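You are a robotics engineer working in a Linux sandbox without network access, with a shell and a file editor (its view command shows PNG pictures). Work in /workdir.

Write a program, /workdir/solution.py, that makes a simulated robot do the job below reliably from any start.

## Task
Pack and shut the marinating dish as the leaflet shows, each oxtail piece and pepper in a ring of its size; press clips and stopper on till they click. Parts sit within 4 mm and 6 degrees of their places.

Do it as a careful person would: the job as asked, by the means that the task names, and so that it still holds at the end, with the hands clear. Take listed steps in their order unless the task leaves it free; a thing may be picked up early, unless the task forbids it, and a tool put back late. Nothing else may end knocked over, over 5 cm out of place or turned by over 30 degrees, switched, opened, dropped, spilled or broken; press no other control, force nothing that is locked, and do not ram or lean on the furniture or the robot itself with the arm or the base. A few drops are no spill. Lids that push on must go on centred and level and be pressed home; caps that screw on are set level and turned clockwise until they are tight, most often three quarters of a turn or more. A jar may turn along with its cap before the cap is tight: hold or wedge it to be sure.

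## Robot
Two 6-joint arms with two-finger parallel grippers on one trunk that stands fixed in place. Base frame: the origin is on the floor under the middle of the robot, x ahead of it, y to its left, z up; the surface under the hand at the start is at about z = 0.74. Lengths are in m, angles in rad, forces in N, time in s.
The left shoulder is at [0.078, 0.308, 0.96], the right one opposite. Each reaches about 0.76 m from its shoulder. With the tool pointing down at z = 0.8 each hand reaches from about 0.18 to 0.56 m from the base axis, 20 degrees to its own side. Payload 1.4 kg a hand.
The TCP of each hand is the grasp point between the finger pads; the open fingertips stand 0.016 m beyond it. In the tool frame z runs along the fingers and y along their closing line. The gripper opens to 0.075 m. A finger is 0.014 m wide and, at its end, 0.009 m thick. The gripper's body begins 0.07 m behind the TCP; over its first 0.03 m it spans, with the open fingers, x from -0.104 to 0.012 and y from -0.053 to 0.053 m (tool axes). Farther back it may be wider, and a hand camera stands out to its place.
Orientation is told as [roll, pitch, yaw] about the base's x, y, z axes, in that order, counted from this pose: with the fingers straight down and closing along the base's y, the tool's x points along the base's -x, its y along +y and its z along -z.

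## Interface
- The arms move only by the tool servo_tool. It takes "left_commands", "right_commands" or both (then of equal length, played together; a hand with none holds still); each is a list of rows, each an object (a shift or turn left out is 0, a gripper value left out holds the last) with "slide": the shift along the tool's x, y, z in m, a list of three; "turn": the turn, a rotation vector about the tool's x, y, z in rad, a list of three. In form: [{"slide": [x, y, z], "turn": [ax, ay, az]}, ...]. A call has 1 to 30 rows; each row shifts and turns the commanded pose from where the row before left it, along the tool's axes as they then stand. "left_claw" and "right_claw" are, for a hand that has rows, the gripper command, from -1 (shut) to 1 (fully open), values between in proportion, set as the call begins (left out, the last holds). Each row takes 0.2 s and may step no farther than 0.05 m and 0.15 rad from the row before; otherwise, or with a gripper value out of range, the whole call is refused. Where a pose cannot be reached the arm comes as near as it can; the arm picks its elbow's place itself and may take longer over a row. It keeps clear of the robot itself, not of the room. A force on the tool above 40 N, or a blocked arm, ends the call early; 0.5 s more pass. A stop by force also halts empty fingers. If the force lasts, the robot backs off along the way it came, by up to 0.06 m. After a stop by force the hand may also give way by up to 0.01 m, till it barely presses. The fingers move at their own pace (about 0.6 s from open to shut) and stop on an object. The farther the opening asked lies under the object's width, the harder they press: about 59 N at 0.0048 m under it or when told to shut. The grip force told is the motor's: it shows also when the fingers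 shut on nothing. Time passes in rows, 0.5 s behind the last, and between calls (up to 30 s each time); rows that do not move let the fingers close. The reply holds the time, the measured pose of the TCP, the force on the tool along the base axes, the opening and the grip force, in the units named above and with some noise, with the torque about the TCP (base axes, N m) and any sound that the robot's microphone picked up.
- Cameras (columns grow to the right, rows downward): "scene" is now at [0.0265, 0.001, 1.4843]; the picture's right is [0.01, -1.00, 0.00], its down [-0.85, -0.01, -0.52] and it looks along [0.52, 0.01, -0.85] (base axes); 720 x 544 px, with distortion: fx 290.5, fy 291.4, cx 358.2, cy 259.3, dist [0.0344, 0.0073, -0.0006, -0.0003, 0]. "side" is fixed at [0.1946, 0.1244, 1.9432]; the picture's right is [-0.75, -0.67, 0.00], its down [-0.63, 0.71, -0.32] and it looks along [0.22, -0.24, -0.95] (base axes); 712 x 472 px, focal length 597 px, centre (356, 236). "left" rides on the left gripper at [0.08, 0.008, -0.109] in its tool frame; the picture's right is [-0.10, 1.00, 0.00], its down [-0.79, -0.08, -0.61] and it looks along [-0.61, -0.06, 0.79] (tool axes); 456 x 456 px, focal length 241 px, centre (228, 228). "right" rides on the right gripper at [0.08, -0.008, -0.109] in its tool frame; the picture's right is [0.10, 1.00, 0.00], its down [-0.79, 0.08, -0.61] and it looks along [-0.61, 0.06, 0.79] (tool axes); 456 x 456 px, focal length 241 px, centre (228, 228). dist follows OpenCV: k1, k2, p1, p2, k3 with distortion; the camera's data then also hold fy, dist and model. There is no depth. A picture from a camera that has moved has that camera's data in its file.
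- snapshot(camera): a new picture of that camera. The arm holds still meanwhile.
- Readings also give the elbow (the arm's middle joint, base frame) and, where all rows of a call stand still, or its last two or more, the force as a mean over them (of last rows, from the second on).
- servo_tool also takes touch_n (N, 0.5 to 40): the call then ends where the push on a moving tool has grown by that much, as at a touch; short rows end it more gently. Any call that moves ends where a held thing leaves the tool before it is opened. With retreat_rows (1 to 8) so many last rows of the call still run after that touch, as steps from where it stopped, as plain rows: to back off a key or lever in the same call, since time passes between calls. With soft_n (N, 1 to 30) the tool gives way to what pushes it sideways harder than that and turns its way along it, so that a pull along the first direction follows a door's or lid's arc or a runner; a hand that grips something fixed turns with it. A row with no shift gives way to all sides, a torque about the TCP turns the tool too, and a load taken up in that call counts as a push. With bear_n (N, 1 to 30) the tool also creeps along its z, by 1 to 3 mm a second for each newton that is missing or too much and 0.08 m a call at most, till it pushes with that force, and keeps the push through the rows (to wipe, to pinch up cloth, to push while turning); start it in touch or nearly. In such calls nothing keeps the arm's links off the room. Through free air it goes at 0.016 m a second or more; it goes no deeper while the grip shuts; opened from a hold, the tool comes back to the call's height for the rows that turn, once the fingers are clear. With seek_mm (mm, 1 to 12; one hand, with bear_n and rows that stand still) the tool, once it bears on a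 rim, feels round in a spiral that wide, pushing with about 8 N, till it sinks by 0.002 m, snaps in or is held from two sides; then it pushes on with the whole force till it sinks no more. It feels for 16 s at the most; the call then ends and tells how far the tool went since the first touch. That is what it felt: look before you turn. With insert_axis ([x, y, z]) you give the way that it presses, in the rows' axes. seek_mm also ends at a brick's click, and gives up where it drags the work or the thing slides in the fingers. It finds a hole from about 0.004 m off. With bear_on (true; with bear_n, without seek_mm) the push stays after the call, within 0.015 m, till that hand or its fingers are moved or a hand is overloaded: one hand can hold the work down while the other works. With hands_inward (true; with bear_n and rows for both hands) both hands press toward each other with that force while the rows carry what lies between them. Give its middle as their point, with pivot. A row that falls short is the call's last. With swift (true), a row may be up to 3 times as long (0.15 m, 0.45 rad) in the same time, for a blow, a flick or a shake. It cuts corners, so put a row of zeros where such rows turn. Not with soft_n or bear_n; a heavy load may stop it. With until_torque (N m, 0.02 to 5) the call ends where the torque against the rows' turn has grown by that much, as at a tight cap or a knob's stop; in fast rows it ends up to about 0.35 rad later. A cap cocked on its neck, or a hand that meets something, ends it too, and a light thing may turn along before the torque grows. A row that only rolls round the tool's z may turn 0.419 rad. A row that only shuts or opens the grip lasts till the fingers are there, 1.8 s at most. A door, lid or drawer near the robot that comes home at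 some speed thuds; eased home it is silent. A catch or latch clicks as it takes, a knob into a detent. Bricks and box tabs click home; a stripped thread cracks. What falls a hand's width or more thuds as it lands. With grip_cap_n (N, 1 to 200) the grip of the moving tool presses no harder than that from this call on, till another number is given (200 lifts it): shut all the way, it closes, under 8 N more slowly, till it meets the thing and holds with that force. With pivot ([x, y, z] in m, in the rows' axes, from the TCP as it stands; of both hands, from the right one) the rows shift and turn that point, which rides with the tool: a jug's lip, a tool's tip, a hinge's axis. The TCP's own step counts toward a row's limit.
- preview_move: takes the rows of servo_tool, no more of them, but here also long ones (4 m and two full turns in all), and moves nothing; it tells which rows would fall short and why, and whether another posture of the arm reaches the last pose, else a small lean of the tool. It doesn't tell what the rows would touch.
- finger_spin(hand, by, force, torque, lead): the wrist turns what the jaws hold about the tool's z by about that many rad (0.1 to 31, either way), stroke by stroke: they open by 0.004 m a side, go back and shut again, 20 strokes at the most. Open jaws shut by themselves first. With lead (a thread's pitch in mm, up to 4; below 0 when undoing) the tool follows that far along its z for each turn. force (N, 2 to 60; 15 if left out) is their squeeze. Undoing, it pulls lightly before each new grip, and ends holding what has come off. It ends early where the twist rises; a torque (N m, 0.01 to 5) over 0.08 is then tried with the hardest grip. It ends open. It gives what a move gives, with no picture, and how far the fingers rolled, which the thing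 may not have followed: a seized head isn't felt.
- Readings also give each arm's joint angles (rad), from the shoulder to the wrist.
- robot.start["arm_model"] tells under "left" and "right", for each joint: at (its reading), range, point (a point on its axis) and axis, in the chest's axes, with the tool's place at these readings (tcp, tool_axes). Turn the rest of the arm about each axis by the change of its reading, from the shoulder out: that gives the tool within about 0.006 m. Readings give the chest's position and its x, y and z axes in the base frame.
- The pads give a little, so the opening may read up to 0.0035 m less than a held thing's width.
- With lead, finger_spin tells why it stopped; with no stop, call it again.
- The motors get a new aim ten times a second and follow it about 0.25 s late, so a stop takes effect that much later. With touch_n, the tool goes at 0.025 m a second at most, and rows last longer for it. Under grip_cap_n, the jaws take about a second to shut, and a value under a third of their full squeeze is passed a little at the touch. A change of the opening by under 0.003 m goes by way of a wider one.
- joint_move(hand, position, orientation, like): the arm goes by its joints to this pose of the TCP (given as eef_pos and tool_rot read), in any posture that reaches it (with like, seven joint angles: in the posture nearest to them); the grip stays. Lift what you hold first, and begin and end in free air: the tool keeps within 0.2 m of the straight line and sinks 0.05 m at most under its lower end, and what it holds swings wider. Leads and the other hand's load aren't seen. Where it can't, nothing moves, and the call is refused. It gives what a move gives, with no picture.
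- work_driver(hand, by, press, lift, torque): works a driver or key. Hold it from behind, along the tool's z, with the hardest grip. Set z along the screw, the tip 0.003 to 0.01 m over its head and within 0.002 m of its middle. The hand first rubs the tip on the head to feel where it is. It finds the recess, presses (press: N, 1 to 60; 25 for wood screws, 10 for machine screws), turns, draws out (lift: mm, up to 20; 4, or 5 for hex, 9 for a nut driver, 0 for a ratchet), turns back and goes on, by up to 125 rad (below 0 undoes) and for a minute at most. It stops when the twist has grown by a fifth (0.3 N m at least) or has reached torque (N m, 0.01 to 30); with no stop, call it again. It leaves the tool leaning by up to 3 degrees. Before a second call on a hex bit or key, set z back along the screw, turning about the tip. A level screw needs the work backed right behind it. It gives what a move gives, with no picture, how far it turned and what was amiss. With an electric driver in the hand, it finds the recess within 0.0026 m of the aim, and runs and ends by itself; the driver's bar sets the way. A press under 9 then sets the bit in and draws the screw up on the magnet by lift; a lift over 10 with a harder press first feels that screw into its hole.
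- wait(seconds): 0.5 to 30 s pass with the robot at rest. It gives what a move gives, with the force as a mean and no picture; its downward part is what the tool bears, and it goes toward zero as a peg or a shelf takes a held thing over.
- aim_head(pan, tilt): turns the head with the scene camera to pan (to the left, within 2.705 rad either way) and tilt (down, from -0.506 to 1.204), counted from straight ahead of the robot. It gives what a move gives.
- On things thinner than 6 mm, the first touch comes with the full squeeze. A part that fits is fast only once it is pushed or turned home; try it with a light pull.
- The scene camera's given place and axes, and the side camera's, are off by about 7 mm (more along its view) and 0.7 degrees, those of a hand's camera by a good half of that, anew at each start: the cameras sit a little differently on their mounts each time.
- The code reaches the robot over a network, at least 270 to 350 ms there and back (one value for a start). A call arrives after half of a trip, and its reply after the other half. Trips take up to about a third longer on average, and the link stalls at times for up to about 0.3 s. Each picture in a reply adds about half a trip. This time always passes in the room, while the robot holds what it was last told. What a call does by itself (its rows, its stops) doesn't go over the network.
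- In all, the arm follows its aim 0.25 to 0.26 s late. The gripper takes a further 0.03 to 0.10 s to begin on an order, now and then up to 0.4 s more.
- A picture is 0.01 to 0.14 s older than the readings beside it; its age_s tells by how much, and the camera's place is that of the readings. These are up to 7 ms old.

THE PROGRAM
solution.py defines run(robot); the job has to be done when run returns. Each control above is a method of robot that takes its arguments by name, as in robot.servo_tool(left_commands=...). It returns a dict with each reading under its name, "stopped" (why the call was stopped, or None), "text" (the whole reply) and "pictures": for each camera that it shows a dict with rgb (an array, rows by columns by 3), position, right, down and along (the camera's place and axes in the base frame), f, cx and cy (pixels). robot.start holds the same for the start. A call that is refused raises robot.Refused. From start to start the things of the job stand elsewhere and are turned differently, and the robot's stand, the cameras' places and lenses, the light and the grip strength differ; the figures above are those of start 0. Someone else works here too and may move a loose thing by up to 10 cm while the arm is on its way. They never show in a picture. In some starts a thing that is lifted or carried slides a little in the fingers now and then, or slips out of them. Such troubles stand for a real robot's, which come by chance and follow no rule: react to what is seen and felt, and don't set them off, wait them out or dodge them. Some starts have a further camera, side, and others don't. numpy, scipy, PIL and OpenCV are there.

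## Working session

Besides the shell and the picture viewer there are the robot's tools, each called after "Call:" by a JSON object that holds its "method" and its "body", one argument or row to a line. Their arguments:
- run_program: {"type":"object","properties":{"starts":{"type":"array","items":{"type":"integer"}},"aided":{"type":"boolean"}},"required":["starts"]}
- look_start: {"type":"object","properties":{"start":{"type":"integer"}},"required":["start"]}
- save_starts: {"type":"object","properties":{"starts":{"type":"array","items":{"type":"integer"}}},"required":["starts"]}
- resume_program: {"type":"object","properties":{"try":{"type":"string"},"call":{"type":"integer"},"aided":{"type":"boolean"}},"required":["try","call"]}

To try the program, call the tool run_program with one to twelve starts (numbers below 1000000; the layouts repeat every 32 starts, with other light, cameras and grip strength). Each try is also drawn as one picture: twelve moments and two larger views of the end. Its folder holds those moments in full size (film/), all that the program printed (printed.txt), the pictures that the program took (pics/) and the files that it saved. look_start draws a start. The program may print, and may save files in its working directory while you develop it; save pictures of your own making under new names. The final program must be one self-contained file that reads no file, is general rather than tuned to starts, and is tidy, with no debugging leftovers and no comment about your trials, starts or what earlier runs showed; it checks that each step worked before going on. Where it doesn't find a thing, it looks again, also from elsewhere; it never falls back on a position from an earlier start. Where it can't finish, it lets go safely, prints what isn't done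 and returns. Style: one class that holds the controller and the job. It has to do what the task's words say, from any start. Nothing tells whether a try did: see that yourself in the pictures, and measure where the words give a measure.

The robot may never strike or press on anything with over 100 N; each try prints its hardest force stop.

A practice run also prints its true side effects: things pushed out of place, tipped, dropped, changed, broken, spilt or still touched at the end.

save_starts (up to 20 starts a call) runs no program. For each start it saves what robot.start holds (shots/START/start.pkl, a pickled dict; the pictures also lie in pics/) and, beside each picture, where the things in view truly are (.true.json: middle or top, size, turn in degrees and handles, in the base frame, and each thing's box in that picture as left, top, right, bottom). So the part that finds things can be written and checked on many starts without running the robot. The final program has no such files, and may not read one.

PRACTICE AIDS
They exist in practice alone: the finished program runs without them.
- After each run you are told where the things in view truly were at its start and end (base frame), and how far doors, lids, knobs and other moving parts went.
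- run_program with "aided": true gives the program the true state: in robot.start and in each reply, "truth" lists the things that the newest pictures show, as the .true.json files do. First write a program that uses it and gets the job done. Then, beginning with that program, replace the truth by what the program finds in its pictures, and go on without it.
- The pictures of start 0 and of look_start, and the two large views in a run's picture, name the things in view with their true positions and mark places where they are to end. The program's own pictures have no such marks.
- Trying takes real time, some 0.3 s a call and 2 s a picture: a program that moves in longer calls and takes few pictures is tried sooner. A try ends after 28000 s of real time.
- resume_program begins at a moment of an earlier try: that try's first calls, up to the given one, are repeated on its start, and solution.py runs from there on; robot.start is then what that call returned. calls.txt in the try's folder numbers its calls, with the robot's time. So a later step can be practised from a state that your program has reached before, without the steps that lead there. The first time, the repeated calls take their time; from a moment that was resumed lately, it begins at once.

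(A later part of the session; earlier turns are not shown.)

View /workdir/dev/img/m.png

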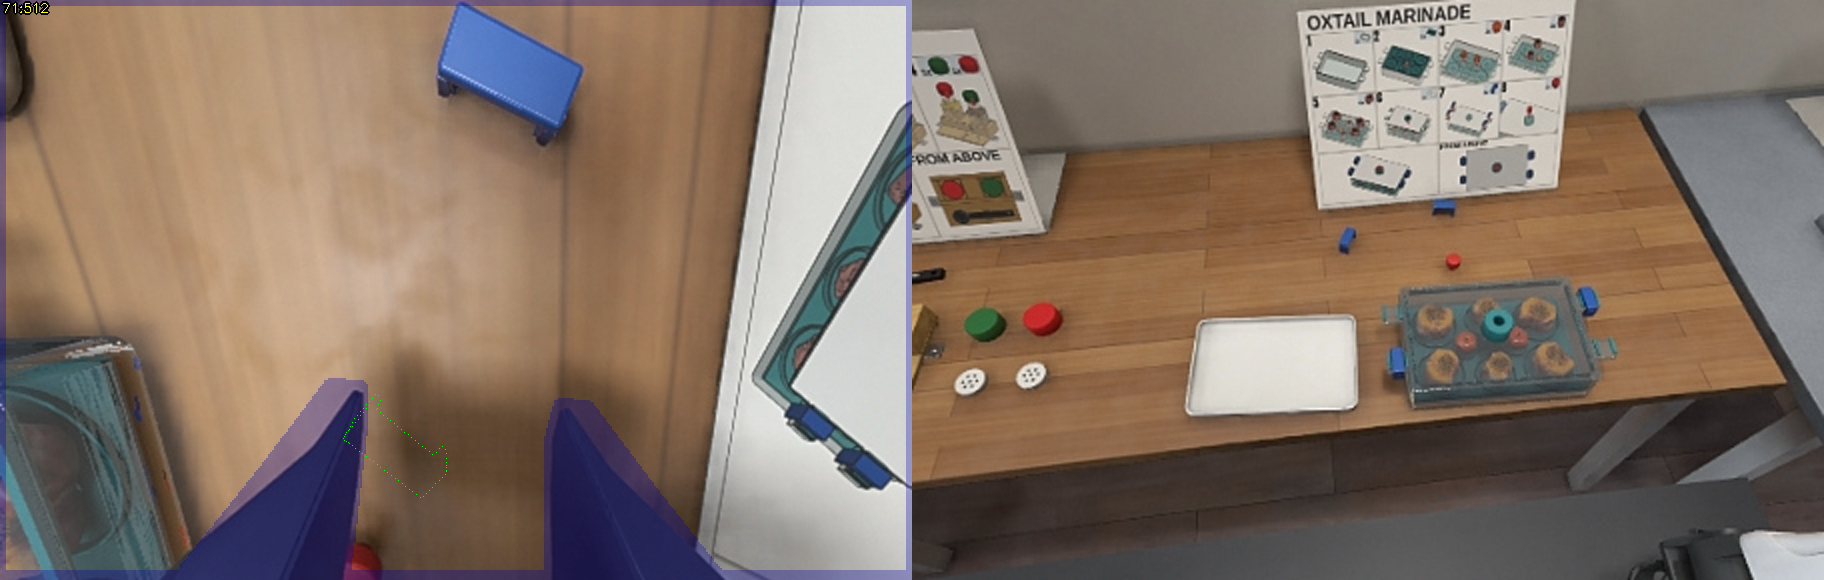

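```bash
cd /workdir/dev; wc -l src/*; cat src/c_robot.py
```

```text
   171 src/a_geom.py
   433 src/b_vision.py
   466 src/c_robot.py
   232 src/d_survey.py
   660 src/e_job.py
    72 src/feas0.py
  2034 total


# ---------------------------------------------------------------- the controller and the job

@dataclass(eq=False)
class Thing:
    kind: Kind
    pose: np.ndarray
    size: float = 0.0               # of its patch, as long as a hand's camera has not told its kind
    seat: "Site" = None             # where it is in the dish, once it is there
    tries: int = 0                  # how often it was put there

    def blocks(self):
        return [Block(self.pose @ shift(x * MM, y * MM, (low + high) / 2 * MM),
                      np.array([half_x, half_y, (high - low) / 2]) * MM, corner * MM)
                for x, y, half_x, half_y, low, high, corner in self.kind.bulk]

    def hull(self):
        """Points round its bulk, in its own frame."""
        solids = [box(*bulk[:6]) if bulk[6] == 0 else lathe((bulk[2], bulk[4]), (bulk[2], bulk[5]), stretch=bulk[3] / bulk[2])[::2]
                  for bulk in self.kind.bulk]
        if self.kind in (RACK, LID):
            solids += [np.linspace(solids[0][a], solids[0][b], 9) for a, b in ((0, 2), (2, 6), (6, 4), (4, 0))]
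        return np.vstack(solids)


@dataclass(eq=False)
class Site:
    """A place to put a thing: on a host that it moves with, or on the table."""
    host: Thing
    offset: np.ndarray
    depth: float = 0.0              # how far the thing sinks in, from where it could first touch
    final: bool = False

    def pose(self):
        return self.host.pose @ self.offset if self.host else self.offset


@dataclass
class Carry:
    cost: float
    thing: Thing = None
    site: Site = None
    hand: str = None
    grip: Grip = None
    facing: float = 0.0             # the hand's turn on the thing
    tilt: float = 0.0               # its lean, fingers forward
    spin: float = 0.0               # the thing's turn on the site
    slide: np.ndarray = None        # where the dish is first dragged to, by this thing

    def grasp(self, shut=False):
        return self.grip.tool(self.facing, self.tilt, shut)


@dataclass
class Arm:
    aim: np.ndarray = None          # the commanded pose
    read: np.ndarray = None         # the pose that the motors have
    offsets: list = field(default_factory=list)     # of the told pose against the told place of the camera
    swing: float = 0.0              # the last reading of the first joint
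    slack: float = 0.0              # where in its play that joint lies, from -1 to 1
    errors: np.ndarray = field(default_factory=lambda: USUAL_ERRORS.copy())
    calibrated: bool = False
    parked: bool = False
    holds: Thing = None             # its pose stays the one that it was taken from
    in_hand: np.ndarray = None      # the held thing in the tool's frame
    as_taken: np.ndarray = None     # the same, before it could slide
    held_gap: float = 0.0
    askew: float = 0.0              # by how much it may still turn in the jaws


# An arm's errors: six joint offsets, a step of its base, a step of its camera, and the play of its first joint.
USUAL_ERRORS = np.r_[0, 0, 0, 0.02, np.zeros(14), 0.002]
ERROR_SPREAD = np.r_[0.012, 0.015, 0.015, 0.05, 0.04, 0.05, [0.012] * 3, 0.012, 0.015, 0.001, [0.006] * 3, [0.007] * 3, 0.001]
OPEN_TIPS = np.array([[6.8, -39, 13.5], [6.8, 39, 13.5]]) * MM
YAWS = np.arange(24) * 15 * DEG
TILTS = np.array([-30, -22, -15, -8, 0, 8, 16, 23, 30, 36, 42, 48, 54]) * DEG
SPINS = turn(2, YAWS)
EASY = 6.0          # a carry that costs more is weighed against two easier ones
PATIENCE = 14       # moves without progress before the job is given up
SLIDES = [(r * math.cos(a), r * math.sin(a), yaw * DEG) for r in (0.025, 0.042) for a in YAWS[::2] for yaw in (0, -10, 10)]
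NUDGES = np.array([(0, 0), (0, 0), (1, 2), (-1, -2), (-1.5, 3.5), (1.5, -3.5)]) * MM     # tried in turn round a seat
TRUNK_ROOM = np.array([(-100, -10, 8, 25), (-90, 0, 3, 50)]) * MM    # its outline is known to about a centimetre
AROUND = [(x, y) for x in (-1, 0, 1) for y in (-1, 0, 1) if x or y]
HOVER = 0.045
RELEASE = 0.011     # by how much the jaws open to let go
CLEAR = 0.001       # a thing is let go this far over its ground: in touch, it would be pushed aside
STICTION = 0.0015   # by how much the first joint trails its command
TREMOR = np.array([0.006, 0.016, -0.014, 0.015, 0.012, 0.008])      # of the six joints, at its start
FADING = np.r_[np.linspace(1, 0.2, 10) * (-1) ** np.arange(10), 0]


class Setback(Exception):
    """A move did not go as planned; the step starts over with a fresh look. Things named after the message are lost."""


def camera_of(picture):
    pose = shift(*picture["position"])
    u, _, v = np.linalg.svd(np.c_[picture["right"], picture["down"], picture["along"]])
    pose[:3, :3] = u @ v
    return pose


def adjoint(pose):
    """Turns a small step in the axes of pose into the same step in the axes that pose is given in."""
    axes, (x, y, z) = pose[:3, :3], pose[:3, 3]
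    return np.block([[axes, np.array([[0, -z, y], [z, 0, -x], [-y, x, 0]]) @ axes], [np.zeros((3, 3)), axes]])


class DishPacker:
    def __init__(self, robot):
        self.robot = robot
        self.state = dict(robot.start)
        self.arms = {hand: Arm() for hand in SIDE}
        for hand, arm in self.arms.items():
            self.take_reading(hand, robot.start["pictures"][hand])
            arm.aim = arm.read
        self.things = []
        self.leaflets = []
        self.flanks = []
        self.heard = ""                 # since the last part was led to its catch
        self.latched = 0                # how many parts have clicked and not popped off again
        self.shunned = []               # (hand, pose) where a move went wrong
        self.stirred = False            # whether a hand has been in the dish since its food was last looked over
        self.centrings = 0              # how often the packed rack was shifted
        self.slid = np.eye(4)           # the dish's pose, counted from where it stood

    # ------------------------------------------------------------ where the hands truly are

    def call(self, name, **arguments):
        reply = getattr(self.robot, name)(**arguments)
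        self.state.update(reply)
        heard = str(reply.get("heard", ""))
        self.heard, self.latched = self.heard + heard, self.latched + heard.count("snap") - heard.count("pop")
        for hand in SIDE:
            self.take_reading(hand, reply.get("pictures", {}).get(hand))
        return reply

    def take_reading(self, hand, picture):
        """Note the pose that the motors have; the told pose is off by a steady amount, the camera's place is not."""
        arm, (roll, pitch, yaw) = self.arms[hand], self.state[hand + "_tool_rot"]
        place, axes = shift(*self.state[hand + "_eef_pos"]), turn(2, yaw) @ turn(1, pitch) @ turn(0, roll) @ DOWN
        if picture:
            arm.read = camera_of(picture) @ np.linalg.inv(MOUNT[hand])
            arm.offsets.append(between(place, arm.read @ axes.T))
        else:
            arm.read = place @ step(np.median(arm.offsets, 0)) @ axes
        swing = inverse(hand, arm.read)[0]
        if abs(swing - arm.swing) > 0.0004:
            arm.slack, arm.swing = np.clip(arm.slack - (swing - arm.swing) / USUAL_ERRORS[18], -1, 1), swing

    def reading(self, hand):
        return self.arms[hand].read

    def gap(self, hand):
        return self.state[hand + "_finger_gap"]

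    @staticmethod
    def base(hand, errors):
        return shift(*SHOULDER[hand]) @ step(errors[6:12]) @ shift(*-SHOULDER[hand])

    def true_tool(self, hand, q, slack, errors):
        return self.base(hand, errors) @ forward(hand, q + errors[:6] + np.eye(6)[0] * slack * errors[18])

    def tool(self, hand):
        arm = self.arms[hand]
        return self.true_tool(hand, inverse(hand, self.reading(hand)), arm.slack, arm.errors)

    def joints(self, hand, poses):
        """The joint readings at which the tool truly has these poses."""
        arm = self.arms[hand]
        q = inverse(hand, np.linalg.inv(self.base(hand, arm.errors)) @ poses)
        return q - arm.errors[:6] - np.eye(6)[0] * arm.slack * arm.errors[18]

    def strain(self, hand, poses, spare=1.0):
        """A cost that grows toward the joints' limits and is infinite where the poses are out of reach."""
        q = self.joints(hand, poses)
        room = np.minimum(q - LOWEST, HIGHEST - q).min(-1) - 0.07 * spare
        bend = q[..., 2] + min(self.arms[hand].errors[2], 0) - CRANK
        stretch = np.exp(-np.maximum(bend - 0.35, 0) / 0.2) + 50 * np.maximum(0.35 - bend, 0)
        return np.where((room < 0) | (bend < 0.05 + 0.2 * spare), np.inf, np.exp(-np.abs(room) / 0.1) + stretch)

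    def shunning(self, hand, poses):
        """How many moves have gone wrong in poses like these."""
        count = np.zeros(poses.shape[:-2])
        for failed in (pose for who, pose in self.shunned if who == hand):
            near = np.linalg.norm(poses[..., :2, 3] - failed[:2, 3], axis=-1) < 0.04
            count += near * np.exp(((poses[..., :3, :3] * failed[:3, :3]).sum((-1, -2)) - 3) / 0.1)
        return count

    def room(self, hand, poses, gap, without=(), load=None, enough=0.05):
        """How far the gripper at these poses, with the points of its load, keeps from everything else."""
        own = GRIPPER + GRIPPER_OPENS * gap
        points = spread_over(poses, own if load is None else np.vstack([own, load]))
        blocks = self.leaflets + self.flanks + [b for thing in self.things if thing not in without for b in thing.blocks()]
        least = clearance(points, blocks, enough)
        near = poses[:, 0, 3] < 0.36
        if near.any():
            x, y, z = np.moveaxis(spread_over(forward(hand, self.joints(hand, poses[near]).T), own), -1, 0)
            post = np.hypot(x - SHOULDER[hand][0], y - SHOULDER[hand][1]) - 0.072
            trunk = np.minimum(post, np.maximum.reduce([x - 0.16, z - 0.855, np.abs(y) - 0.44])).min(1)
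            least[near] = np.minimum(least[near], np.interp(trunk, *TRUNK_ROOM))
        return least

    # ------------------------------------------------------------ moving

    def drive(self, hand, aims, rest=1, gap=None, **options):
        """Command these poses, one a row, then rest; False if the move was cut short."""
        arm = self.arms[hand]
        twists = [between(a, b) for a, b in zip([arm.aim] + aims, aims)]
        rows = [{"slide": t[:3].tolist(), "turn": t[3:].tolist()} for t in twists] + [{}] * rest
        if gap is not None:
            options[hand + "_claw"] = float(np.clip(2 * gap / WIDEST - 1, -1, 1))
        for first in range(0, len(rows), 30):
            reply = self.call("servo_tool", **{hand + "_commands": rows[first:first + 30]}, **options)
            if reply["stopped"] or "out of reach" in reply["text"] or "would meet" in reply["text"]:
                arm.aim = self.reading(hand)
                return False
        arm.aim = aims[-1] if aims else arm.aim
        return True

    def lag(self, hand):
        return inverse(hand, self.arms[hand].aim) - inverse(hand, self.reading(hand))

    def glide(self, hand, poses, pace=0.035, end_lag=None, **options):
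        """Lead the tool through these poses, starting and ending gently; pace is the longest row."""
        arm = self.arms[hand]
        now = inverse(hand, self.reading(hand))
        path = np.vstack([now, self.joints(hand, np.array(poses))])
        lag = self.lag(hand)
        swing = path[-1, 0] - now[0]
        if abs(swing) > 0.0008 and end_lag is None:
            lag[0] = math.copysign(max(STICTION, lag[0] * np.sign(swing)), swing)
        change = 0 if end_lag is None else end_lag - lag
        marks = [forward(hand, q) for q in path]
        hops = np.array([between(a, b) for a, b in zip(marks, marks[1:])])
        rows = np.maximum(np.linalg.norm(hops[:, :3], axis=1) / pace, np.linalg.norm(hops[:, 3:], axis=1) / 0.125)
        rows = np.r_[0, np.cumsum(rows + 1e-6)]
        count = math.ceil(rows[-1] + 1.5 * min(rows[-1], 1.5) + np.abs(change).sum() / 0.05)
        speed = np.minimum(np.minimum(np.arange(count), np.arange(count)[::-1]) * 0.35 + 0.3, 1)
        share = np.cumsum(speed) / speed.sum()
        aims = [np.array([np.interp(s * rows[-1], rows, column) for column in path.T]) + lag + change * s
                for s in share]
        arm.parked = False
        return self.drive(hand, [forward(hand, q) for q in aims], **options)

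    def straight(self, hand, goal, pace=0.02, **options):
        start = self.tool(hand)
        twist = between(start, goal)
        count = int(np.linalg.norm(twist[:3]) / 0.01) + 1
        return self.glide(hand, [start @ step(twist * (k + 1) / count) for k in range(count)], pace, **options)

    def lower(self, hand, goal, heights, **options):
        """Sink slowly to these heights over the goal; each stage takes out the miss of the one before."""
        for height in heights:
            if not self.straight(hand, shift(z=height) @ goal, 0.007, **options):
                raise Setback("the " + hand + " hand met something on its way down")
        return self.height(hand, goal)

    def height(self, hand, goal):
        return self.tool(hand)[2, 3] - goal[2, 3]

    def tremble(self, hand, goal, lag):
        """Aim at a goal close by with a tremor that dies away: it frees the joints from their friction."""
        aim = self.joints(hand, goal) + lag
        self.drive(hand, [forward(hand, aim + TREMOR * share) for share in FADING], 0)
        self.arms[hand].slack = 0.0

    def home_in(self, hand, goal, lag, close=0.0008):
        """Bring the tool to a goal close by as exactly as can be; return the lag that the joints have there."""
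        lags, self.arms[hand].slack = [], 0.0
        while not lags or len(lags) < 4 and apart(self.tool(hand), goal) > close:
            self.tremble(hand, goal, np.mean(lags, 0) if lags else lag)
            lags.append(self.lag(hand))
        return np.mean(lags, 0)

    def touch_down(self, hand, goal, start=0.011):
        """Sink in small steps from that far over the goal till the held thing rests; ease off, and return that height."""
        if self.height(hand, goal) > start + 0.008:
            self.lower(hand, goal, (start + 0.002,))
        lag = self.home_in(hand, shift(z=start) @ goal, self.lag(hand), 0.0014)
        for height in np.arange(start - 0.0035, -0.014, -0.0035):
            self.tremble(hand, shift(z=height) @ goal, lag)
            if self.height(hand, goal) > height + 0.0018:
                break
        height = self.height(hand, goal)
        self.home_in(hand, shift(z=height + CLEAR) @ goal, lag)
        return height

    def lead(self, hand, aims):
        """Move the joints' aims evenly to the first of these, and on through the others."""
        start = inverse(hand, self.arms[hand].aim)
        aims = np.vstack([np.linspace(start, aims[0], 3 + int(np.abs(aims[0] - start).sum() / 0.07))[1:-1], aims])
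        self.drive(hand, [forward(hand, aim) for aim in aims], 2)

    def push(self, hand, goal, lag, force, sway=0.0):
        """Bear down on what the tool has met over the goal, while a sideways force goes once round; then let up."""
        q, forces = self.joints(hand, shift(z=self.height(hand, goal)) @ goal), [(0, 0, -force)]
        if sway:
            forces = [(sway * math.cos(a), sway * math.sin(a), -force) for a in np.arange(13) * 36 * DEG] + forces
        self.lead(hand, q + lag + np.array(forces) @ give(hand, q).T)
        self.glide(hand, [self.tool(hand)], end_lag=lag)
        return self.height(hand, goal)

    def travel(self, hand, goal, gap=None):
        """Go to the goal through free air, in an arc about the shoulder that keeps a load level."""
        arm = self.arms[hand]

        def polar(pose):
            x, y, _ = pose[:3, 3] - SHOULDER[hand]
            yaw, pitch, roll = Rotation.from_matrix((pose @ DOWN)[:3, :3]).as_euler("ZYX")
            return np.array([math.atan2(y, x), math.hypot(x, y), pose[2, 3], wrap(yaw - math.atan2(y, x)), pitch, roll])

        def poses_through(keys):
            keys = np.vstack([np.linspace(a, b, 2 + int(np.abs((b - a) * (25, 70, 70, 9, 9, 9)).max()))[1:]
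                              for a, b in zip(keys, keys[1:])])
            poses = turn(2, keys[:, 0] + keys[:, 3]) @ turn(1, keys[:, 4]) @ turn(0, keys[:, 5]) @ DOWN
            poses[:, :2, 3] = SHOULDER[hand][:2] + keys[:, 1:2] * np.c_[np.cos(keys[:, 0]), np.sin(keys[:, 0])]
            poses[:, 2, 3] = keys[:, 2]
            return poses

        def raised(key, height, radius):
            top = np.r_[key[0], np.clip(key[1], 0.3, radius), max(key[2], height), key[3:]]
            return [key, key + (top - key) * (0, 0.15, 0.6, 0, 0, 0), top]

        if np.linalg.norm(between(arm.aim, self.reading(hand))[:3]) > 0.016:      # the command was lost track of
            arm.aim = self.reading(hand)
        first, last = polar(self.tool(hand)), polar(goal)
        load = apply(arm.in_hand, arm.holds.hull()) if arm.holds else None
        width = max(self.gap(hand), gap or 0)
        routes = [poses_through([first, last])]
        routes += [poses_through(raised(first, height, radius) + raised(last, height, radius)[::-1])
                   for radius in (0.7, 0.5, 0.44, 0.38, 0.32) for height in (0.86, 0.89, 0.93)]
        by_joints = np.linspace(*self.joints(hand, np.array([self.tool(hand), goal])), 30)[1:]
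        routes.append(np.array([self.true_tool(hand, q, arm.slack, arm.errors) for q in by_joints]))
        ends = self.room(hand, np.array([self.tool(hand), goal]), width, [arm.holds], load)
        best, most, hardest = None, -np.inf, self.strain(hand, np.array([self.tool(hand), goal]), 0.0).max() + 3
        for poses in routes:
            if (self.strain(hand, poses[1:-1], 0.0) < hardest).all():
                away = [np.linalg.norm(poses[:, :3, 3] - end[:3, 3], axis=1) for end in (self.tool(hand), goal)]
                wanted = np.minimum(np.minimum(ends[0] + 0.15 * away[0], ends[1] + 0.15 * away[1]) - 0.003, 0.024)
                spare = (self.room(hand, poses, width, [arm.holds], load) - wanted).min()
                if spare > most:
                    best, most = poses, spare
                if spare > 0:
                    break
        if best is None or most < -0.012:
            self.shunned.append((hand, goal))
            raise Setback("no free way for the " + hand + " hand")
        if not self.glide(hand, best, 0.03 if arm.holds else 0.042, end_lag=0, gap=gap):
            raise Setback("the " + hand + " hand was stopped on its way")

    def park(self, hand):
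        if not self.arms[hand].parked:
            self.travel(hand, upright(*SHOULDER[hand], -SIDE[hand] * 95 * DEG) @ shift(0.3) @ DOWN)
            self.arms[hand].parked = True

    # ------------------------------------------------------------ looking with a hand

    def look(self, hand):
        arm = self.arms[hand]
        picture = self.call("snapshot", camera=hand)["pictures"][hand]
        view = View(picture, None)
        view.joints, view.slack, view.tool = inverse(hand, arm.read), arm.slack, self.tool(hand)
        view.camera = view.tool @ MOUNT[hand] @ step(arm.errors[12:18])
        for side in (1, -1):
            finger = apply(view.tool, (FINGER + (0, self.gap(hand) / 2, 0)) * (1, side, 1))
            view.hide(finger[:8])
            view.hide(finger[4:])
        view.hidden[285:] = 1
        return view

    def viewpoints(self, hand, points, margin=0.03):
        """Tool poses from which the camera sees these points, and a cost for each."""
        arm = self.arms[hand]
        middle = points.mean(0)
        mount = MOUNT[hand] @ step(arm.errors[12:18])
        x, y, _ = middle - SHOULDER[hand]
        yaw, tilt, roll, distance = (a.ravel() for a in np.meshgrid(
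            np.arange(-105, 106, 15) * DEG, np.arange(-25, 36, 12) * DEG, np.array([-18, 0, 18]) * DEG,
            [0.17, 0.21, 0.25, 0.30, 0.36]))
        poses = turn(2, math.atan2(y, x) + yaw) @ turn(1, -tilt) @ turn(0, roll) @ DOWN
        ray = mount[:3, :3] @ (0, -0.44, 0.9)
        poses[:, :3, 3] = middle - (poses[:, :3, :3] @ (mount[:3, 3] + ray * distance[:, None])[..., None])[..., 0]
        cameras = poses @ mount
        local = (points - cameras[:, None, :3, 3]) @ cameras[:, :3, :3]
        right, down = local[..., 0] / local[..., 2], local[..., 1] / local[..., 2]
        in_view = ((np.abs(right) < 0.88) & (down > -0.88) & (down < -0.17) & (local[..., 2] > 0)).mean(1)
        slant = np.arccos(np.clip((cameras[:, 2, 3] - middle[2]) / distance, -1, 1))
        steep = 20 * DEG if np.ptp(points, axis=0).max() < 0.1 else 40 * DEG
        cost = 4 * (1 - in_view) + (slant / steep) ** 2 + distance / 0.12 + self.strain(hand, poses)
        keep = np.argsort(cost)[:min(500, np.isfinite(cost).sum())]
        if len(keep):
            load = apply(arm.in_hand, arm.holds.hull()) if arm.holds else None
            keep = keep[self.room(hand, poses[keep], WIDEST, [arm.holds], load) > margin]
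        if not len(keep):
            raise Setback("no place to look from")
        return poses[keep], cost[keep]

    def go_and_look(self, hand, points, unlike=(), margin=0.03, near=None):
        """Take a picture of these points, from a posture unlike those of the given views and near the given pose."""
        poses, cost = self.viewpoints(hand, points, margin)
        q = self.joints(hand, poses)
        cost = cost + (0.3 if near is None else 1.0) * np.abs(q - self.joints(hand, self.tool(hand) if near is None else near)).max(1)
        for view in unlike:
            cost = cost + 4 * np.exp(-np.linalg.norm((q - view.joints) * (2, 1, 1, 1.5, 2, 1), axis=1) ** 2 / 1.2)
        cost = cost + 3 * self.shunning(hand, poses)
        self.travel(hand, poses[cost.argmin()], None if self.arms[hand].holds else WIDEST)
        return self.look(hand)

    # ------------------------------------------------------------ learning an arm's errors

    def learn(self, hand, landmark, sights, tips):
        """Solve for the arm's errors from its sights of the landmark and of the fingertips."""
        arm = self.arms[hand]

        def misses(x):
            mount = MOUNT[hand] @ step(x[12:18])
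            out = [(x[:19] - USUAL_ERRORS) / ERROR_SPREAD, x[19:] / (0.002, 0.002, 0.0005, 0.001, 0.001, 0.01)]
            for q, slack, seen, whiten in sights:
                out.append(whiten @ between(self.true_tool(hand, q, slack, x) @ mount @ seen, landmark @ step(x[19:])))
            if tips is not None:
                local = apply(np.linalg.inv(mount), OPEN_TIPS)
                out.append((local[:, :2] / local[:, 2:] - tips).ravel() / 0.003)
            return np.concatenate(out)

        x = least_squares(misses, np.r_[arm.errors, np.zeros(6)], x_scale=0.01, loss="soft_l1", f_scale=2.5,
                          ftol=1e-4, max_nfev=12).x
        arm.errors = x[:19]
        return landmark @ step(x[19:])

    def rack_from_head(self):
        view, rack = self.survey(), self.one(RACK)
        guess = search(RACK, view, rack.pose, 0.03, np.arange(-6, 7, 2) * DEG, 0.002)
        return fit(RACK, view, guess, [0.01, 0.01, 1e-4, 1e-4, 1e-4, 0.1], (3, 2, 2)).pose

    def calibrate(self, hand):
        """Look at the rack in several postures and at the fingertips, to learn where hand and camera truly are."""
        arm, before, rack = self.arms[hand], self.rack_from_head(), self.one(RACK)
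        landmark, looks = rack.pose if rack.seat else before, self.guise(rack, alone=True)
        arm.errors, pose = USUAL_ERRORS.copy(), landmark
        views, sights, tips = [], [], None
        while len(sights) < 6:
            if len(views) - len(sights) >= 4:
                raise Setback("the " + hand + " camera cannot make out the rack")
            view = self.go_and_look(hand, apply(pose, box(0, 0, 105, 65, PLATE, PLATE)), views, 0.03 if len(sights) > 1 else 0.045)
            views.append(view)
            guess = search(self.guise(rack), view, pose, 0.05, np.arange(-12, 13, 3) * DEG, 0.005)
            spread = [0.02, 0.02, 0.02, 0.07, 0.07, 0.1]
            guess = fit(self.guise(rack), view, guess, spread, (12, 10, 8, 5, 3)).pose
            sight = fit(looks, view, guess, spread, (5, 3, 2, 2))
            if sight.support < (0.45 if sight.holes >= 8 else 0.8):
                continue
            seen = np.linalg.solve(view.camera, sight.pose)
            wobble = adjoint(np.linalg.inv(seen)) * np.repeat([0.4 * MM, 0.12 * DEG], 3)
            spread = np.linalg.inv(sight.weight + np.eye(6)) + wobble @ wobble.T
            sights.append((view.joints, view.slack, seen, np.linalg.cholesky(np.linalg.inv(spread)).T))
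            if len(sights) >= 5 and (pixels := fingertips([v.rgb for v in views])) is not None:
                tips = (pixels - view.centre) / view.focal
            pose = self.learn(hand, landmark, sights, tips)
        moved = between(before, self.rack_from_head())
        if np.linalg.norm(moved[:2]) > 0.004 or abs(moved[5]) > 2 * DEG:
            arm.errors = USUAL_ERRORS.copy()
            raise Setback("the rack was moved while the " + hand + " hand looked at it")
        arm.calibrated = True
```

```bash
cd /workdir/dev; sed -n 1,340p src/e_job.py
```

```text
    # ------------------------------------------------------------ planning a carry

    def rise(self, pose):
        """How far a thing must be lifted from this pose before it can be moved sideways."""
        return max(HOVER, TABLE + RIM * MM + 0.02 - pose[2, 3]) if self.in_dish(pose) else HOVER

    def options(self, thing, pose, makeshifts=False):
        """For each hand and grip, the cost of each turn (rows) and tilt (columns) of the hand at that pose."""
        tables = {}
        for hand in SIDE:
            for grip in (grip for grip in thing.kind.grips if makeshifts or not grip.plain):
                poses = pose @ grip.tool(YAWS[:, None], TILTS[None])
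                cost = self.strain(hand, poses) + self.strain(hand, shift(z=self.rise(pose)) @ poses, 0.6)
                cost = (cost + grip.cost) / 2 + (TILTS / (25 * DEG)) ** 2 + 2.5 * self.shunning(hand, poses)
                cost[~np.isin(ANY, grip.turns if grip.plain else ANY)] = np.inf
                reached = np.isfinite(cost)
                if reached.any():
                    room = self.room(hand, poses[reached], (grip.width + grip.spare) * MM, [thing], enough=0.02) - MM
                    cost[reached] += np.where(room < 0, np.inf, 4 * np.exp(-np.abs(room) / 0.004))
                    tables[hand, grip] = cost
        return tables

    def seatings(self, thing, seat):
        """The options at a seat: the flatter the camera looks past a small thing, the less it sees of the seat."""
        slant = 0 if thing.kind in FLAT else 2 * (np.maximum(34 * DEG + TILTS, 0) / (52 * DEG)) ** 6
        slant = (TILTS / (25 * DEG)) ** 2 if thing.kind is RACK else slant
        return {key: cost + slant for key, cost in self.options(thing, seat.pose()).items()}

    def carries(self, thing, site, taking, leaving, turns=(0,)):
        """The cheapest carry for each turn of the thing at its source (rows) and on the site (columns)."""
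        best = np.full((len(turns), 24), Carry(np.inf))
        for hand, grip in (key for key in taking if (key[0], key[1].plain or key[1]) in leaving):
            facing = np.array(grip.turns)
            source = taking[hand, grip][(facing + np.array(turns)[:, None]) % 24]
            goal = leaving[hand, grip.plain or grip][(facing + np.arange(24)[:, None]) % 24]
            cost = (source[:, None] + goal[None]).reshape(len(turns), 24, -1)
            for row, col in np.argwhere(np.isfinite(cost.min(-1))):
                i, j = divmod(cost[row, col].argmin(), len(TILTS))
                if cost[row, col].min() < best[row, col].cost:
                    best[row, col] = Carry(cost[row, col].min(), thing, site, hand, grip, YAWS[facing[i]], TILTS[j], YAWS[col])
        return best

    def direct(self, thing, seat, taking):
        """The cheapest single carry to this seat; a thing that is nearly on it keeps its heading."""
        turns = list(thing.kind.turns)
        if self.nearly_on(thing, seat):
            turns = [min(turns, key=lambda k: abs(wrap(heading(seat.pose()) + YAWS[k] - heading(thing.pose))))]
        carries = self.carries(thing, seat, taking, self.seatings(thing, seat))
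        return min(carries[0, turns], key=lambda carry: carry.cost)

    @staticmethod
    def nearly_on(thing, seat):
        return seat.final and apart(thing.pose, seat.pose()) < 0.015

    def resting_places(self, view, thing, takers, leavers):
        """Free places between the hands, each with the turns in which the thing fits there."""
        rim = thing.hull() * (1, 1, 0)
        rim = rim * (1 + 0.012 / np.linalg.norm(rim, axis=1, keepdims=True))
        cells = np.rint((rim @ SPINS[:, :3, :3].transpose(0, 2, 1))[..., 1::-1] / CELL).astype(int)
        places = []
        for colour, height in (("wood", TABLE), ("white", TABLE + 0.004)):
            free = view.chart(colour, height)
            if colour == "wood":
                own = view.on_level(view.pixels(apply(thing.pose, thing.hull() * 1.1)), height)[:, :2] - CHART[0, 0, :2]
                cv2.fillConvexPoly(free, cv2.convexHull(np.rint(own / CELL).astype(np.int32)), 1)
                free &= CHART[..., 0] > table_edge(view, self.one(DISH).pose) + 0.008
            else:
                free &= np.any([Block(tray.pose, np.array([0.108, 0.065, 1])).distance(CHART) < 0 for tray in self.all(TRAY)], 0)
            room = cv2.distanceTransform(cv2.medianBlur(free, 3), cv2.DIST_L2, 3) * CELL
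            for row, col in np.argwhere(room[::8, ::8] > np.abs(rim[:, 1]).max() * 0.9) * 8:
                covered = np.clip(cells + (row, col), 0, np.array(room.shape) - 1)
                fits = (room[covered[..., 0], covered[..., 1]] > 0).all(1)
                if fits.any():
                    places.append((Site(None, shift(*CHART[row, col, :2], height)), fits, 2 * math.exp(-room[row, col] / 0.03)))
        if thing.kind is RACK:
            crosswise = np.abs(np.sin(YAWS)) > 0.85
            places += [(Site(self.one(DISH), shift(x, 0, RIM * MM)), crosswise, 0.5) for x in (-0.03, 0.0, 0.03)]

        def effort(place):
            reach = {hand: np.linalg.norm(place[0].pose()[:2, 3] - SHOULDER[hand][:2]) for hand in SIDE}
            return place[2] + sum(min(cost + ((reach[hand] - 0.36) / 0.17) ** 2 for hand, cost in hands) for hands in (takers, leavers))

        chosen = []
        for place in sorted(places, key=effort):
            if len(chosen) < 12 and all(place[0].host or apart(place[0].pose(), c[0].pose()) > 0.03 for c in chosen):
                chosen.append(place)
        return chosen

    def relay(self, view, thing, seat):
        """The first of two carries that bring the thing to its seat, with the cost of both."""
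        taking, leaving = self.options(thing, thing.pose, True), self.seatings(thing, seat)
        takers, leavers = ([(hand, cost.min()) for (hand, _), cost in tables.items() if np.isfinite(cost).any()]
                           for tables in (taking, leaving))
        best = Carry(np.inf)
        for site, fits, _ in self.resting_places(view, thing, takers, leavers) if takers and leavers else []:
            there = self.options(thing, site.pose())
            second = self.carries(thing, seat, there, leaving, ANY)
            for k, first in enumerate(self.carries(thing, site, taking, there)[0]):
                cost = first.cost + min(carry.cost for carry in second[k, list(thing.kind.turns)])
                if fits[k] and cost < best.cost:
                    best = replace(first, cost=cost)
        return best

    def slide_for(self, thing, seats):
        """The short slide of the dish, by the rack's tab or the lid's knob, that best frees a thing caught beside it."""
        dish, best = self.one(DISH), Carry(np.inf)
        handle = next((top for top in self.all(LID) + self.all(RACK) if top.seat), None)
        if handle is None or self.in_dish(thing.pose) or min(block.distance(thing.pose[:3, 3]) for block in dish.blocks()) > 0.12:
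            return best
        start, taking = dish.pose, self.options(handle, handle.pose)
        rim = np.vstack([np.linspace(box(*bulk[:6]), np.roll(box(*bulk[:6]), 2, 0), 12).reshape(-1, 3) for bulk in DISH.bulk])
        rim = rim * (1, 1, 0) + (0, 0, 0.012)
        others = self.leaflets + [block for other in self.things if not other.seat and other is not dish for block in other.blocks()]
        for x, y, yaw in SLIDES:
            end = start @ np.linalg.inv(self.slid) @ upright(x, y, 0, yaw)
            way = np.array([start @ step(between(start, end) * share) for share in (0, 0.33, 0.67, 1)])
            room = clearance(spread_over(way, rim), others, 0.012)
            if room[1:].min() < min(0.008, room[0]) or end[0, 3] < start[0, 3] - 0.005 or apart(start, end) < 0.012:
                continue
            self.update(dish, end)
            drag = self.carries(handle, handle.seat, taking, self.options(handle, handle.pose))[0, 0]
            freed = min(cost.min() for cost in [np.array([np.inf]), *self.options(thing, thing.pose, True).values()])
            placing = sum(min(cost.min() for cost in [np.array([40.0]), *self.options(thing, seat.pose()).values()]) for seat in seats)
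            cost = drag.cost / 2 + freed + placing / len(seats) / 2 + abs(yaw) / (8 * DEG) + apart(start, end) / 0.04
            if cost < best.cost:
                spin = math.pi * round(wrap(heading(handle.pose) - heading(end)) / math.pi)
                best = replace(drag, cost=cost, spin=spin, slide=end)
            self.update(dish, start)
        return best

    def plan(self, things, seats):
        """The next carry: of a fair match of things to seats the hardest first, and by way of a resting place if need be."""
        direct = np.empty((len(things), len(seats)), object)
        for i, thing in enumerate(things):
            taking = self.options(thing, thing.pose)
            for j, seat in enumerate(seats):
                direct[i, j] = self.direct(thing, seat, taking)
                if self.nearly_on(thing, seat) and np.isfinite(direct[i, j].cost):
                    return direct[i, j]
        costs = np.array([[min(carry.cost, 30.0) for carry in row] for row in direct])
        pairs = sorted(zip(*linear_sum_assignment(costs)), key=lambda pair: (costs[pair] > EASY, -costs[pair]))
        view = self.survey() if costs[pairs[0]] > EASY else None
        for i, j in pairs:
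            best = direct[i, j]
            if best.cost > EASY:
                relay = self.relay(view, things[i], seats[j])
                best = relay if relay.cost + 0.5 < best.cost else best
            if np.isfinite(best.cost):
                return best
        best = min((self.slide_for(thing, seats) for thing in things), key=lambda carry: carry.cost)
        if not np.isfinite(best.cost):
            raise Setback("no hand can bring the " + things[0].kind.name + " to its place")
        return best

    # ------------------------------------------------------------ taking and putting

    def above(self, hand, pose, gap, least, without=()):
        """The lowest pose straight over this one that is in reach and well clear of everything."""
        poses = np.array([shift(z=least + extra) @ pose for extra in (0, 0.012, 0.024, 0.036)])
        poses = poses[:max(1, np.isfinite(self.strain(hand, poses, 0.5)).sum())]
        return poses[np.minimum(self.room(hand, poses, gap, without), 0.018).argmax()]

    def opening(self, carry, goal):
        """The opening that leaves most room on both sides of the fingers, and the room outside them."""
        width = carry.grip.width + carry.grip.spare
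        gaps = np.minimum((width + np.array([8, 4, 0])) * MM, WIDEST)
        room = np.array([self.room(carry.hand, goal[None], gap, [carry.thing])[0] for gap in gaps])
        best = np.minimum(room, (gaps - (width - 8) * MM) / 2).argmax()
        return gaps[best], room[best]

    def grasp(self, carry):
        """Close the fingers on the thing; False if a close look shows it so changed that a new plan is needed."""
        hand, thing = carry.hand, carry.thing
        planned, on_rim = thing.pose, self.on_rim(thing)
        if thing.kind in FLAT and carry.site.host and (on_rim or not self.in_dish(planned)):
            view, _ = self.host_in_view(hand, carry.site.host, near=carry.site.pose() @ turn(2, carry.spin) @ carry.grasp())
            if on_rim and self.look_closely(view, thing, 0.036) is None:
                raise Setback("the rack is not where it was seen", thing)
        kind, before = thing.kind, thing.pose
        gap, _ = self.opening(carry, before @ carry.grasp())
        self.travel(hand, self.above(hand, before @ carry.grasp(), gap, self.rise(before), [thing]), gap)
        pose = self.look_closely(view := self.look(hand), thing)
        if pose is None:
            self.call("wait", seconds=1.5)
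            pose = self.look_closely(view := self.look(hand), thing, 0.036)
        if pose is None:
            raise Setback("the " + kind.name + " is not where it was seen", thing)
        if kind is RACK and self.in_dish(before) and not thing.seat:
            self.update(self.one(DISH), thing.pose @ np.linalg.solve(before, self.one(DISH).pose))
        for other in self.things:
            if other is not thing and not other.seat and not thing.seat and not self.in_dish(pose):
                if min(block.distance(pose[:3, 3]) for block in other.blocks()) < 0.07:
                    self.look_closely(view, other, 0.018)
        turned = wrap(heading(pose) - heading(planned))
        if kind is SMALL or kind is LARGE and (carry.grip.turns == ANY or abs(wrap(turned, math.pi)) < 15 * DEG):
            carry.facing, carry.spin, turned = carry.facing - turned, carry.spin + turned, 0.0
        goal = shift(z=pose[2, 3] - thing.pose[2, 3]) @ thing.pose @ carry.grasp()
        gap, room = self.opening(carry, goal)
        if (thing.kind is not kind or apart(pose, before) > 0.014 or abs(turned) > 12 * DEG
                or not np.isfinite(self.strain(hand, goal, 0.4)) or room < 0):
            return False
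        self.close_on(carry, goal, gap, np.linalg.inv(carry.grasp(shut=True)))
        if kind in OXTAIL:
            self.check_hold(hand, self.look(hand), resting=True)
        return True

    def sidestep(self, hand, goal, without):
        """The goal, shifted a little to the side on which the hand has most room."""
        poses = np.array([shift(math.cos(yaw) * 0.0018, math.sin(yaw) * 0.0018) @ goal for yaw in YAWS])
        return poses[self.room(hand, poses, self.gap(hand), without).argmax()]

    def close_on(self, carry, goal, gap, in_hand):
        """Sink to the goal, where the thing has the given pose in the tool's frame, and shut the fingers."""
        hand, thing, arm = carry.hand, carry.thing, self.arms[carry.hand]
        self.lower(hand, goal, (0.036,), gap=gap)
        aim, free, height = goal, self.lag(hand), self.lower(hand, goal, (0.013, 0))
        for _ in range(3):
            if height > 0.003 and (arm.aim - self.reading(hand))[2, 3] > -0.006:        # held up by friction alone
                height = self.lower(hand, aim, (0,))
            elif height > 0.005:
                self.lower(hand, aim, (height + 0.009,), end_lag=free)
                aim = self.sidestep(hand, aim, [thing])
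                height = self.lower(hand, aim, (height + 0.004, 0))
        if height > 0.006:
            raise Setback("the hand does not get down to the " + thing.kind.name)
        self.drive(hand, [], 3, gap=0, grip_cap_n=thing.kind.force)
        if not 0.6 * carry.grip.width < self.gap(hand) / MM < carry.grip.width + carry.grip.spare - 2:
            raise Setback("the fingers have not got the " + thing.kind.name)
        arm.holds, arm.held_gap, arm.askew = thing, self.gap(hand), abs(carry.grip.skew)
        x, _, z = between(self.tool(hand), goal)[:3]
        arm.in_hand = arm.as_taken = shift(x, 0, z) @ in_hand

    def held(self, hand):
        return self.tool(hand) @ self.arms[hand].in_hand

    def lift(self, hand, height):
        if not self.straight(hand, shift(z=height) @ self.tool(hand)):
            raise Setback("the " + hand + " hand does not come up")

    def check_hold(self, hand, view, resting=False):
        """See how the held thing lies in the fingers now; False if the picture does not tell."""
        arm = self.arms[hand]
        thing, kind = arm.holds, arm.holds.kind
        if self.gap(hand) < arm.held_gap - 0.008:
            raise Setback("the " + kind.name + " has slipped out")
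        guess = view.tool @ arm.in_hand
        along = np.kron(np.eye(2), guess[:3, :3].T @ view.tool[:3, :3])
        tips = 0.05 if kind in FLAT else 0.005
        across, twist = (0.0025, 0.15) if kind in OXTAIL else (0.0012, 0.025 if kind in FLAT else 0.006)
        twist = max(twist, arm.askew / 2)
        spread = along @ np.diag([0.004, across, 0.002, tips / 3, tips, 0])
        spread = spread @ spread.T + np.diag([0, 0, 0, 1e-8, 1e-8, twist ** 2])
        looks, view = self.guise(thing), self.unobstructed(view, thing)
        start = search(looks, view, guess, 0.008, np.linspace(-2, 2, 21 if arm.askew else 5) * twist, 0.002)
        sight = fit(looks, view, guess, spread, (6, 5, 3, 2, 2), start)
        if sight.support < 0.4:
            return False
        if kind not in FLAT:        # the picture tells the bearing; the distance follows from the way the thing was taken
            middle, expected = (apply(pose, (0, 0, kind.patch[1] * MM)) for pose in (sight.pose, view.tool @ arm.as_taken))
            ray = (middle - view.camera[:3, 3]) / np.linalg.norm(middle - view.camera[:3, 3])
            slide = np.linalg.norm(np.cross(ray, expected - middle))
            weight = ray / np.square((0.0025, 0.0025, 0.0012) if resting else (0.0012, 0.0012, 0.001 + slide))
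            sight.pose = shift(*ray * (weight @ (expected - middle)) / (weight @ ray)) @ sight.pose
        arm.in_hand = np.linalg.solve(view.tool, sight.pose)
        arm.as_taken = arm.in_hand if resting else arm.as_taken
        return True

    def take_aim(self, carry, span=0.024, floor=None):
        """The tool's pose that has the held thing on its site, by sight; floor is the tool's z where it was felt to rest."""
        hand, host, arm = carry.hand, carry.site.host, self.arms[carry.hand]
        view = self.look(hand)
        seen, site = self.check_hold(hand, view), carry.site.pose()
        if host and carry.thing.kind is not RACK:       # the rack hides the dish, which was looked at before
            pose = self.locate(view, host, span)
            if pose is not None and apart(pose @ carry.site.offset, site) < span + 0.002:
                self.update(host, pose)
                site = shift(*(pose @ carry.site.offset - carry.site.pose())[:3, 3]) @ carry.site.pose()
            elif span > 0.01:           # from close by, a poor picture only leaves the last estimate as it is
                raise Setback("the " + host.kind.name + " is not where it was seen")
        if floor is not None and seen and carry.thing.kind in FOOD:
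            held = view.tool @ arm.in_hand
            ray = apply(held, (0, 0, carry.thing.kind.patch[1] * MM)) - view.camera[:3, 3]
            sunk = (site - held + view.tool)[2, 3] - floor
            arm.in_hand = arm.as_taken = np.linalg.solve(view.tool, shift(*ray * sunk / ray[2]) @ held)
        return self.placing(carry, site, view.tool)

    def placing(self, carry, site, tool):
        """The tool's pose that has the held thing on the site; where any heading will do, it is turned as the given pose."""
        arm, kind = self.arms[carry.hand], carry.thing.kind
        goal = site @ turn(2, carry.spin) @ np.linalg.inv(arm.in_hand)
        if kind.turns == ANY or arm.askew and (kind is CLIP or not np.isfinite(self.strain(carry.hand, goal, 0.6))):
            return shift(*(site - tool @ arm.in_hand)[:3, 3]) @ tool
        return goal

    def release(self, hand):
        """Open the fingers and rise; return the pose in which the tool let go."""
        arm, tool = self.arms[hand], self.tool(hand)
        thing, arm.holds = arm.holds, None
        self.drive(hand, [], 3, gap=arm.held_gap + RELEASE)
        self.straight(hand, shift(z=self.rise(tool @ arm.in_hand)) @ tool, end_lag=0)
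        return tool

    def bring(self, carry):
        """Lift the thing and carry it to over its site; return the tool's pose that has it on the site."""
        hand, site, grip = carry.hand, carry.site.pose(), carry.grip.plain or carry.grip
        self.lift(hand, self.rise(carry.thing.pose) + 0.005)
        if carry.grip.skew and carry.thing.kind is RACK:
            self.check_hold(hand, self.look(hand))
        goal = self.placing(carry, site, site @ turn(2, carry.spin) @ grip.tool(carry.facing, carry.tilt))
        self.travel(hand, shift(z=self.rise(site) + 0.004) @ goal)
        return self.take_aim(carry)

    def drag(self, carry):
        """Slide the dish by the held thing, with no more force than it takes, then ease off."""
        hand, dish = carry.hand, self.one(DISH)
        start, lag, force = self.tool(hand), self.lag(hand), 5
        goal = carry.slide @ np.linalg.inv(dish.pose) @ start
        while apart(before := self.tool(hand), goal) > 0.005 and force < 28:
            way = (goal - before)[:3, 3] * (1, 1, 0)
            q = self.joints(hand, shift(*-way) @ goal)
            aim = q + lag + give(hand, q) @ way * force / np.linalg.norm(way)
            self.lead(hand, [aim])
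            force += 2 if apart(self.tool(hand), goal) > apart(before, goal) - 0.002 else 0
        self.glide(hand, [self.tool(hand)], end_lag=lag)
        moved = self.tool(hand) @ np.linalg.inv(start) @ dish.pose
        self.slid = self.slid @ np.linalg.solve(dish.pose, upright(*moved[:2, 3], dish.pose[2, 3], heading(moved)))
        self.update(dish, moved)
        if not any(clip.seat for clip in self.all(CLIP)):
            carry.thing.seat = None

    def settle(self, carry):
        """Set a thing down in the middle of its seat; only while it rests does a picture tell well how far off it is."""
        hand = carry.hand
        goal, start, caught = self.take_aim(carry, 0.006), 0.011, 0
        while (height := self.touch_down(hand, goal, start)) > 0.0055:      # on the ring's wall, or the hand on the dish's rim
            goal, start, caught = self.take_aim(carry, 0.004), height + 0.002, caught + 1
            if caught > 3:
                raise Setback("the " + carry.thing.kind.name + " does not go down")
            for _ in range(min(caught, 2) if height > 0.0095 else 0):
                goal = self.sidestep(hand, goal, [carry.thing])
```

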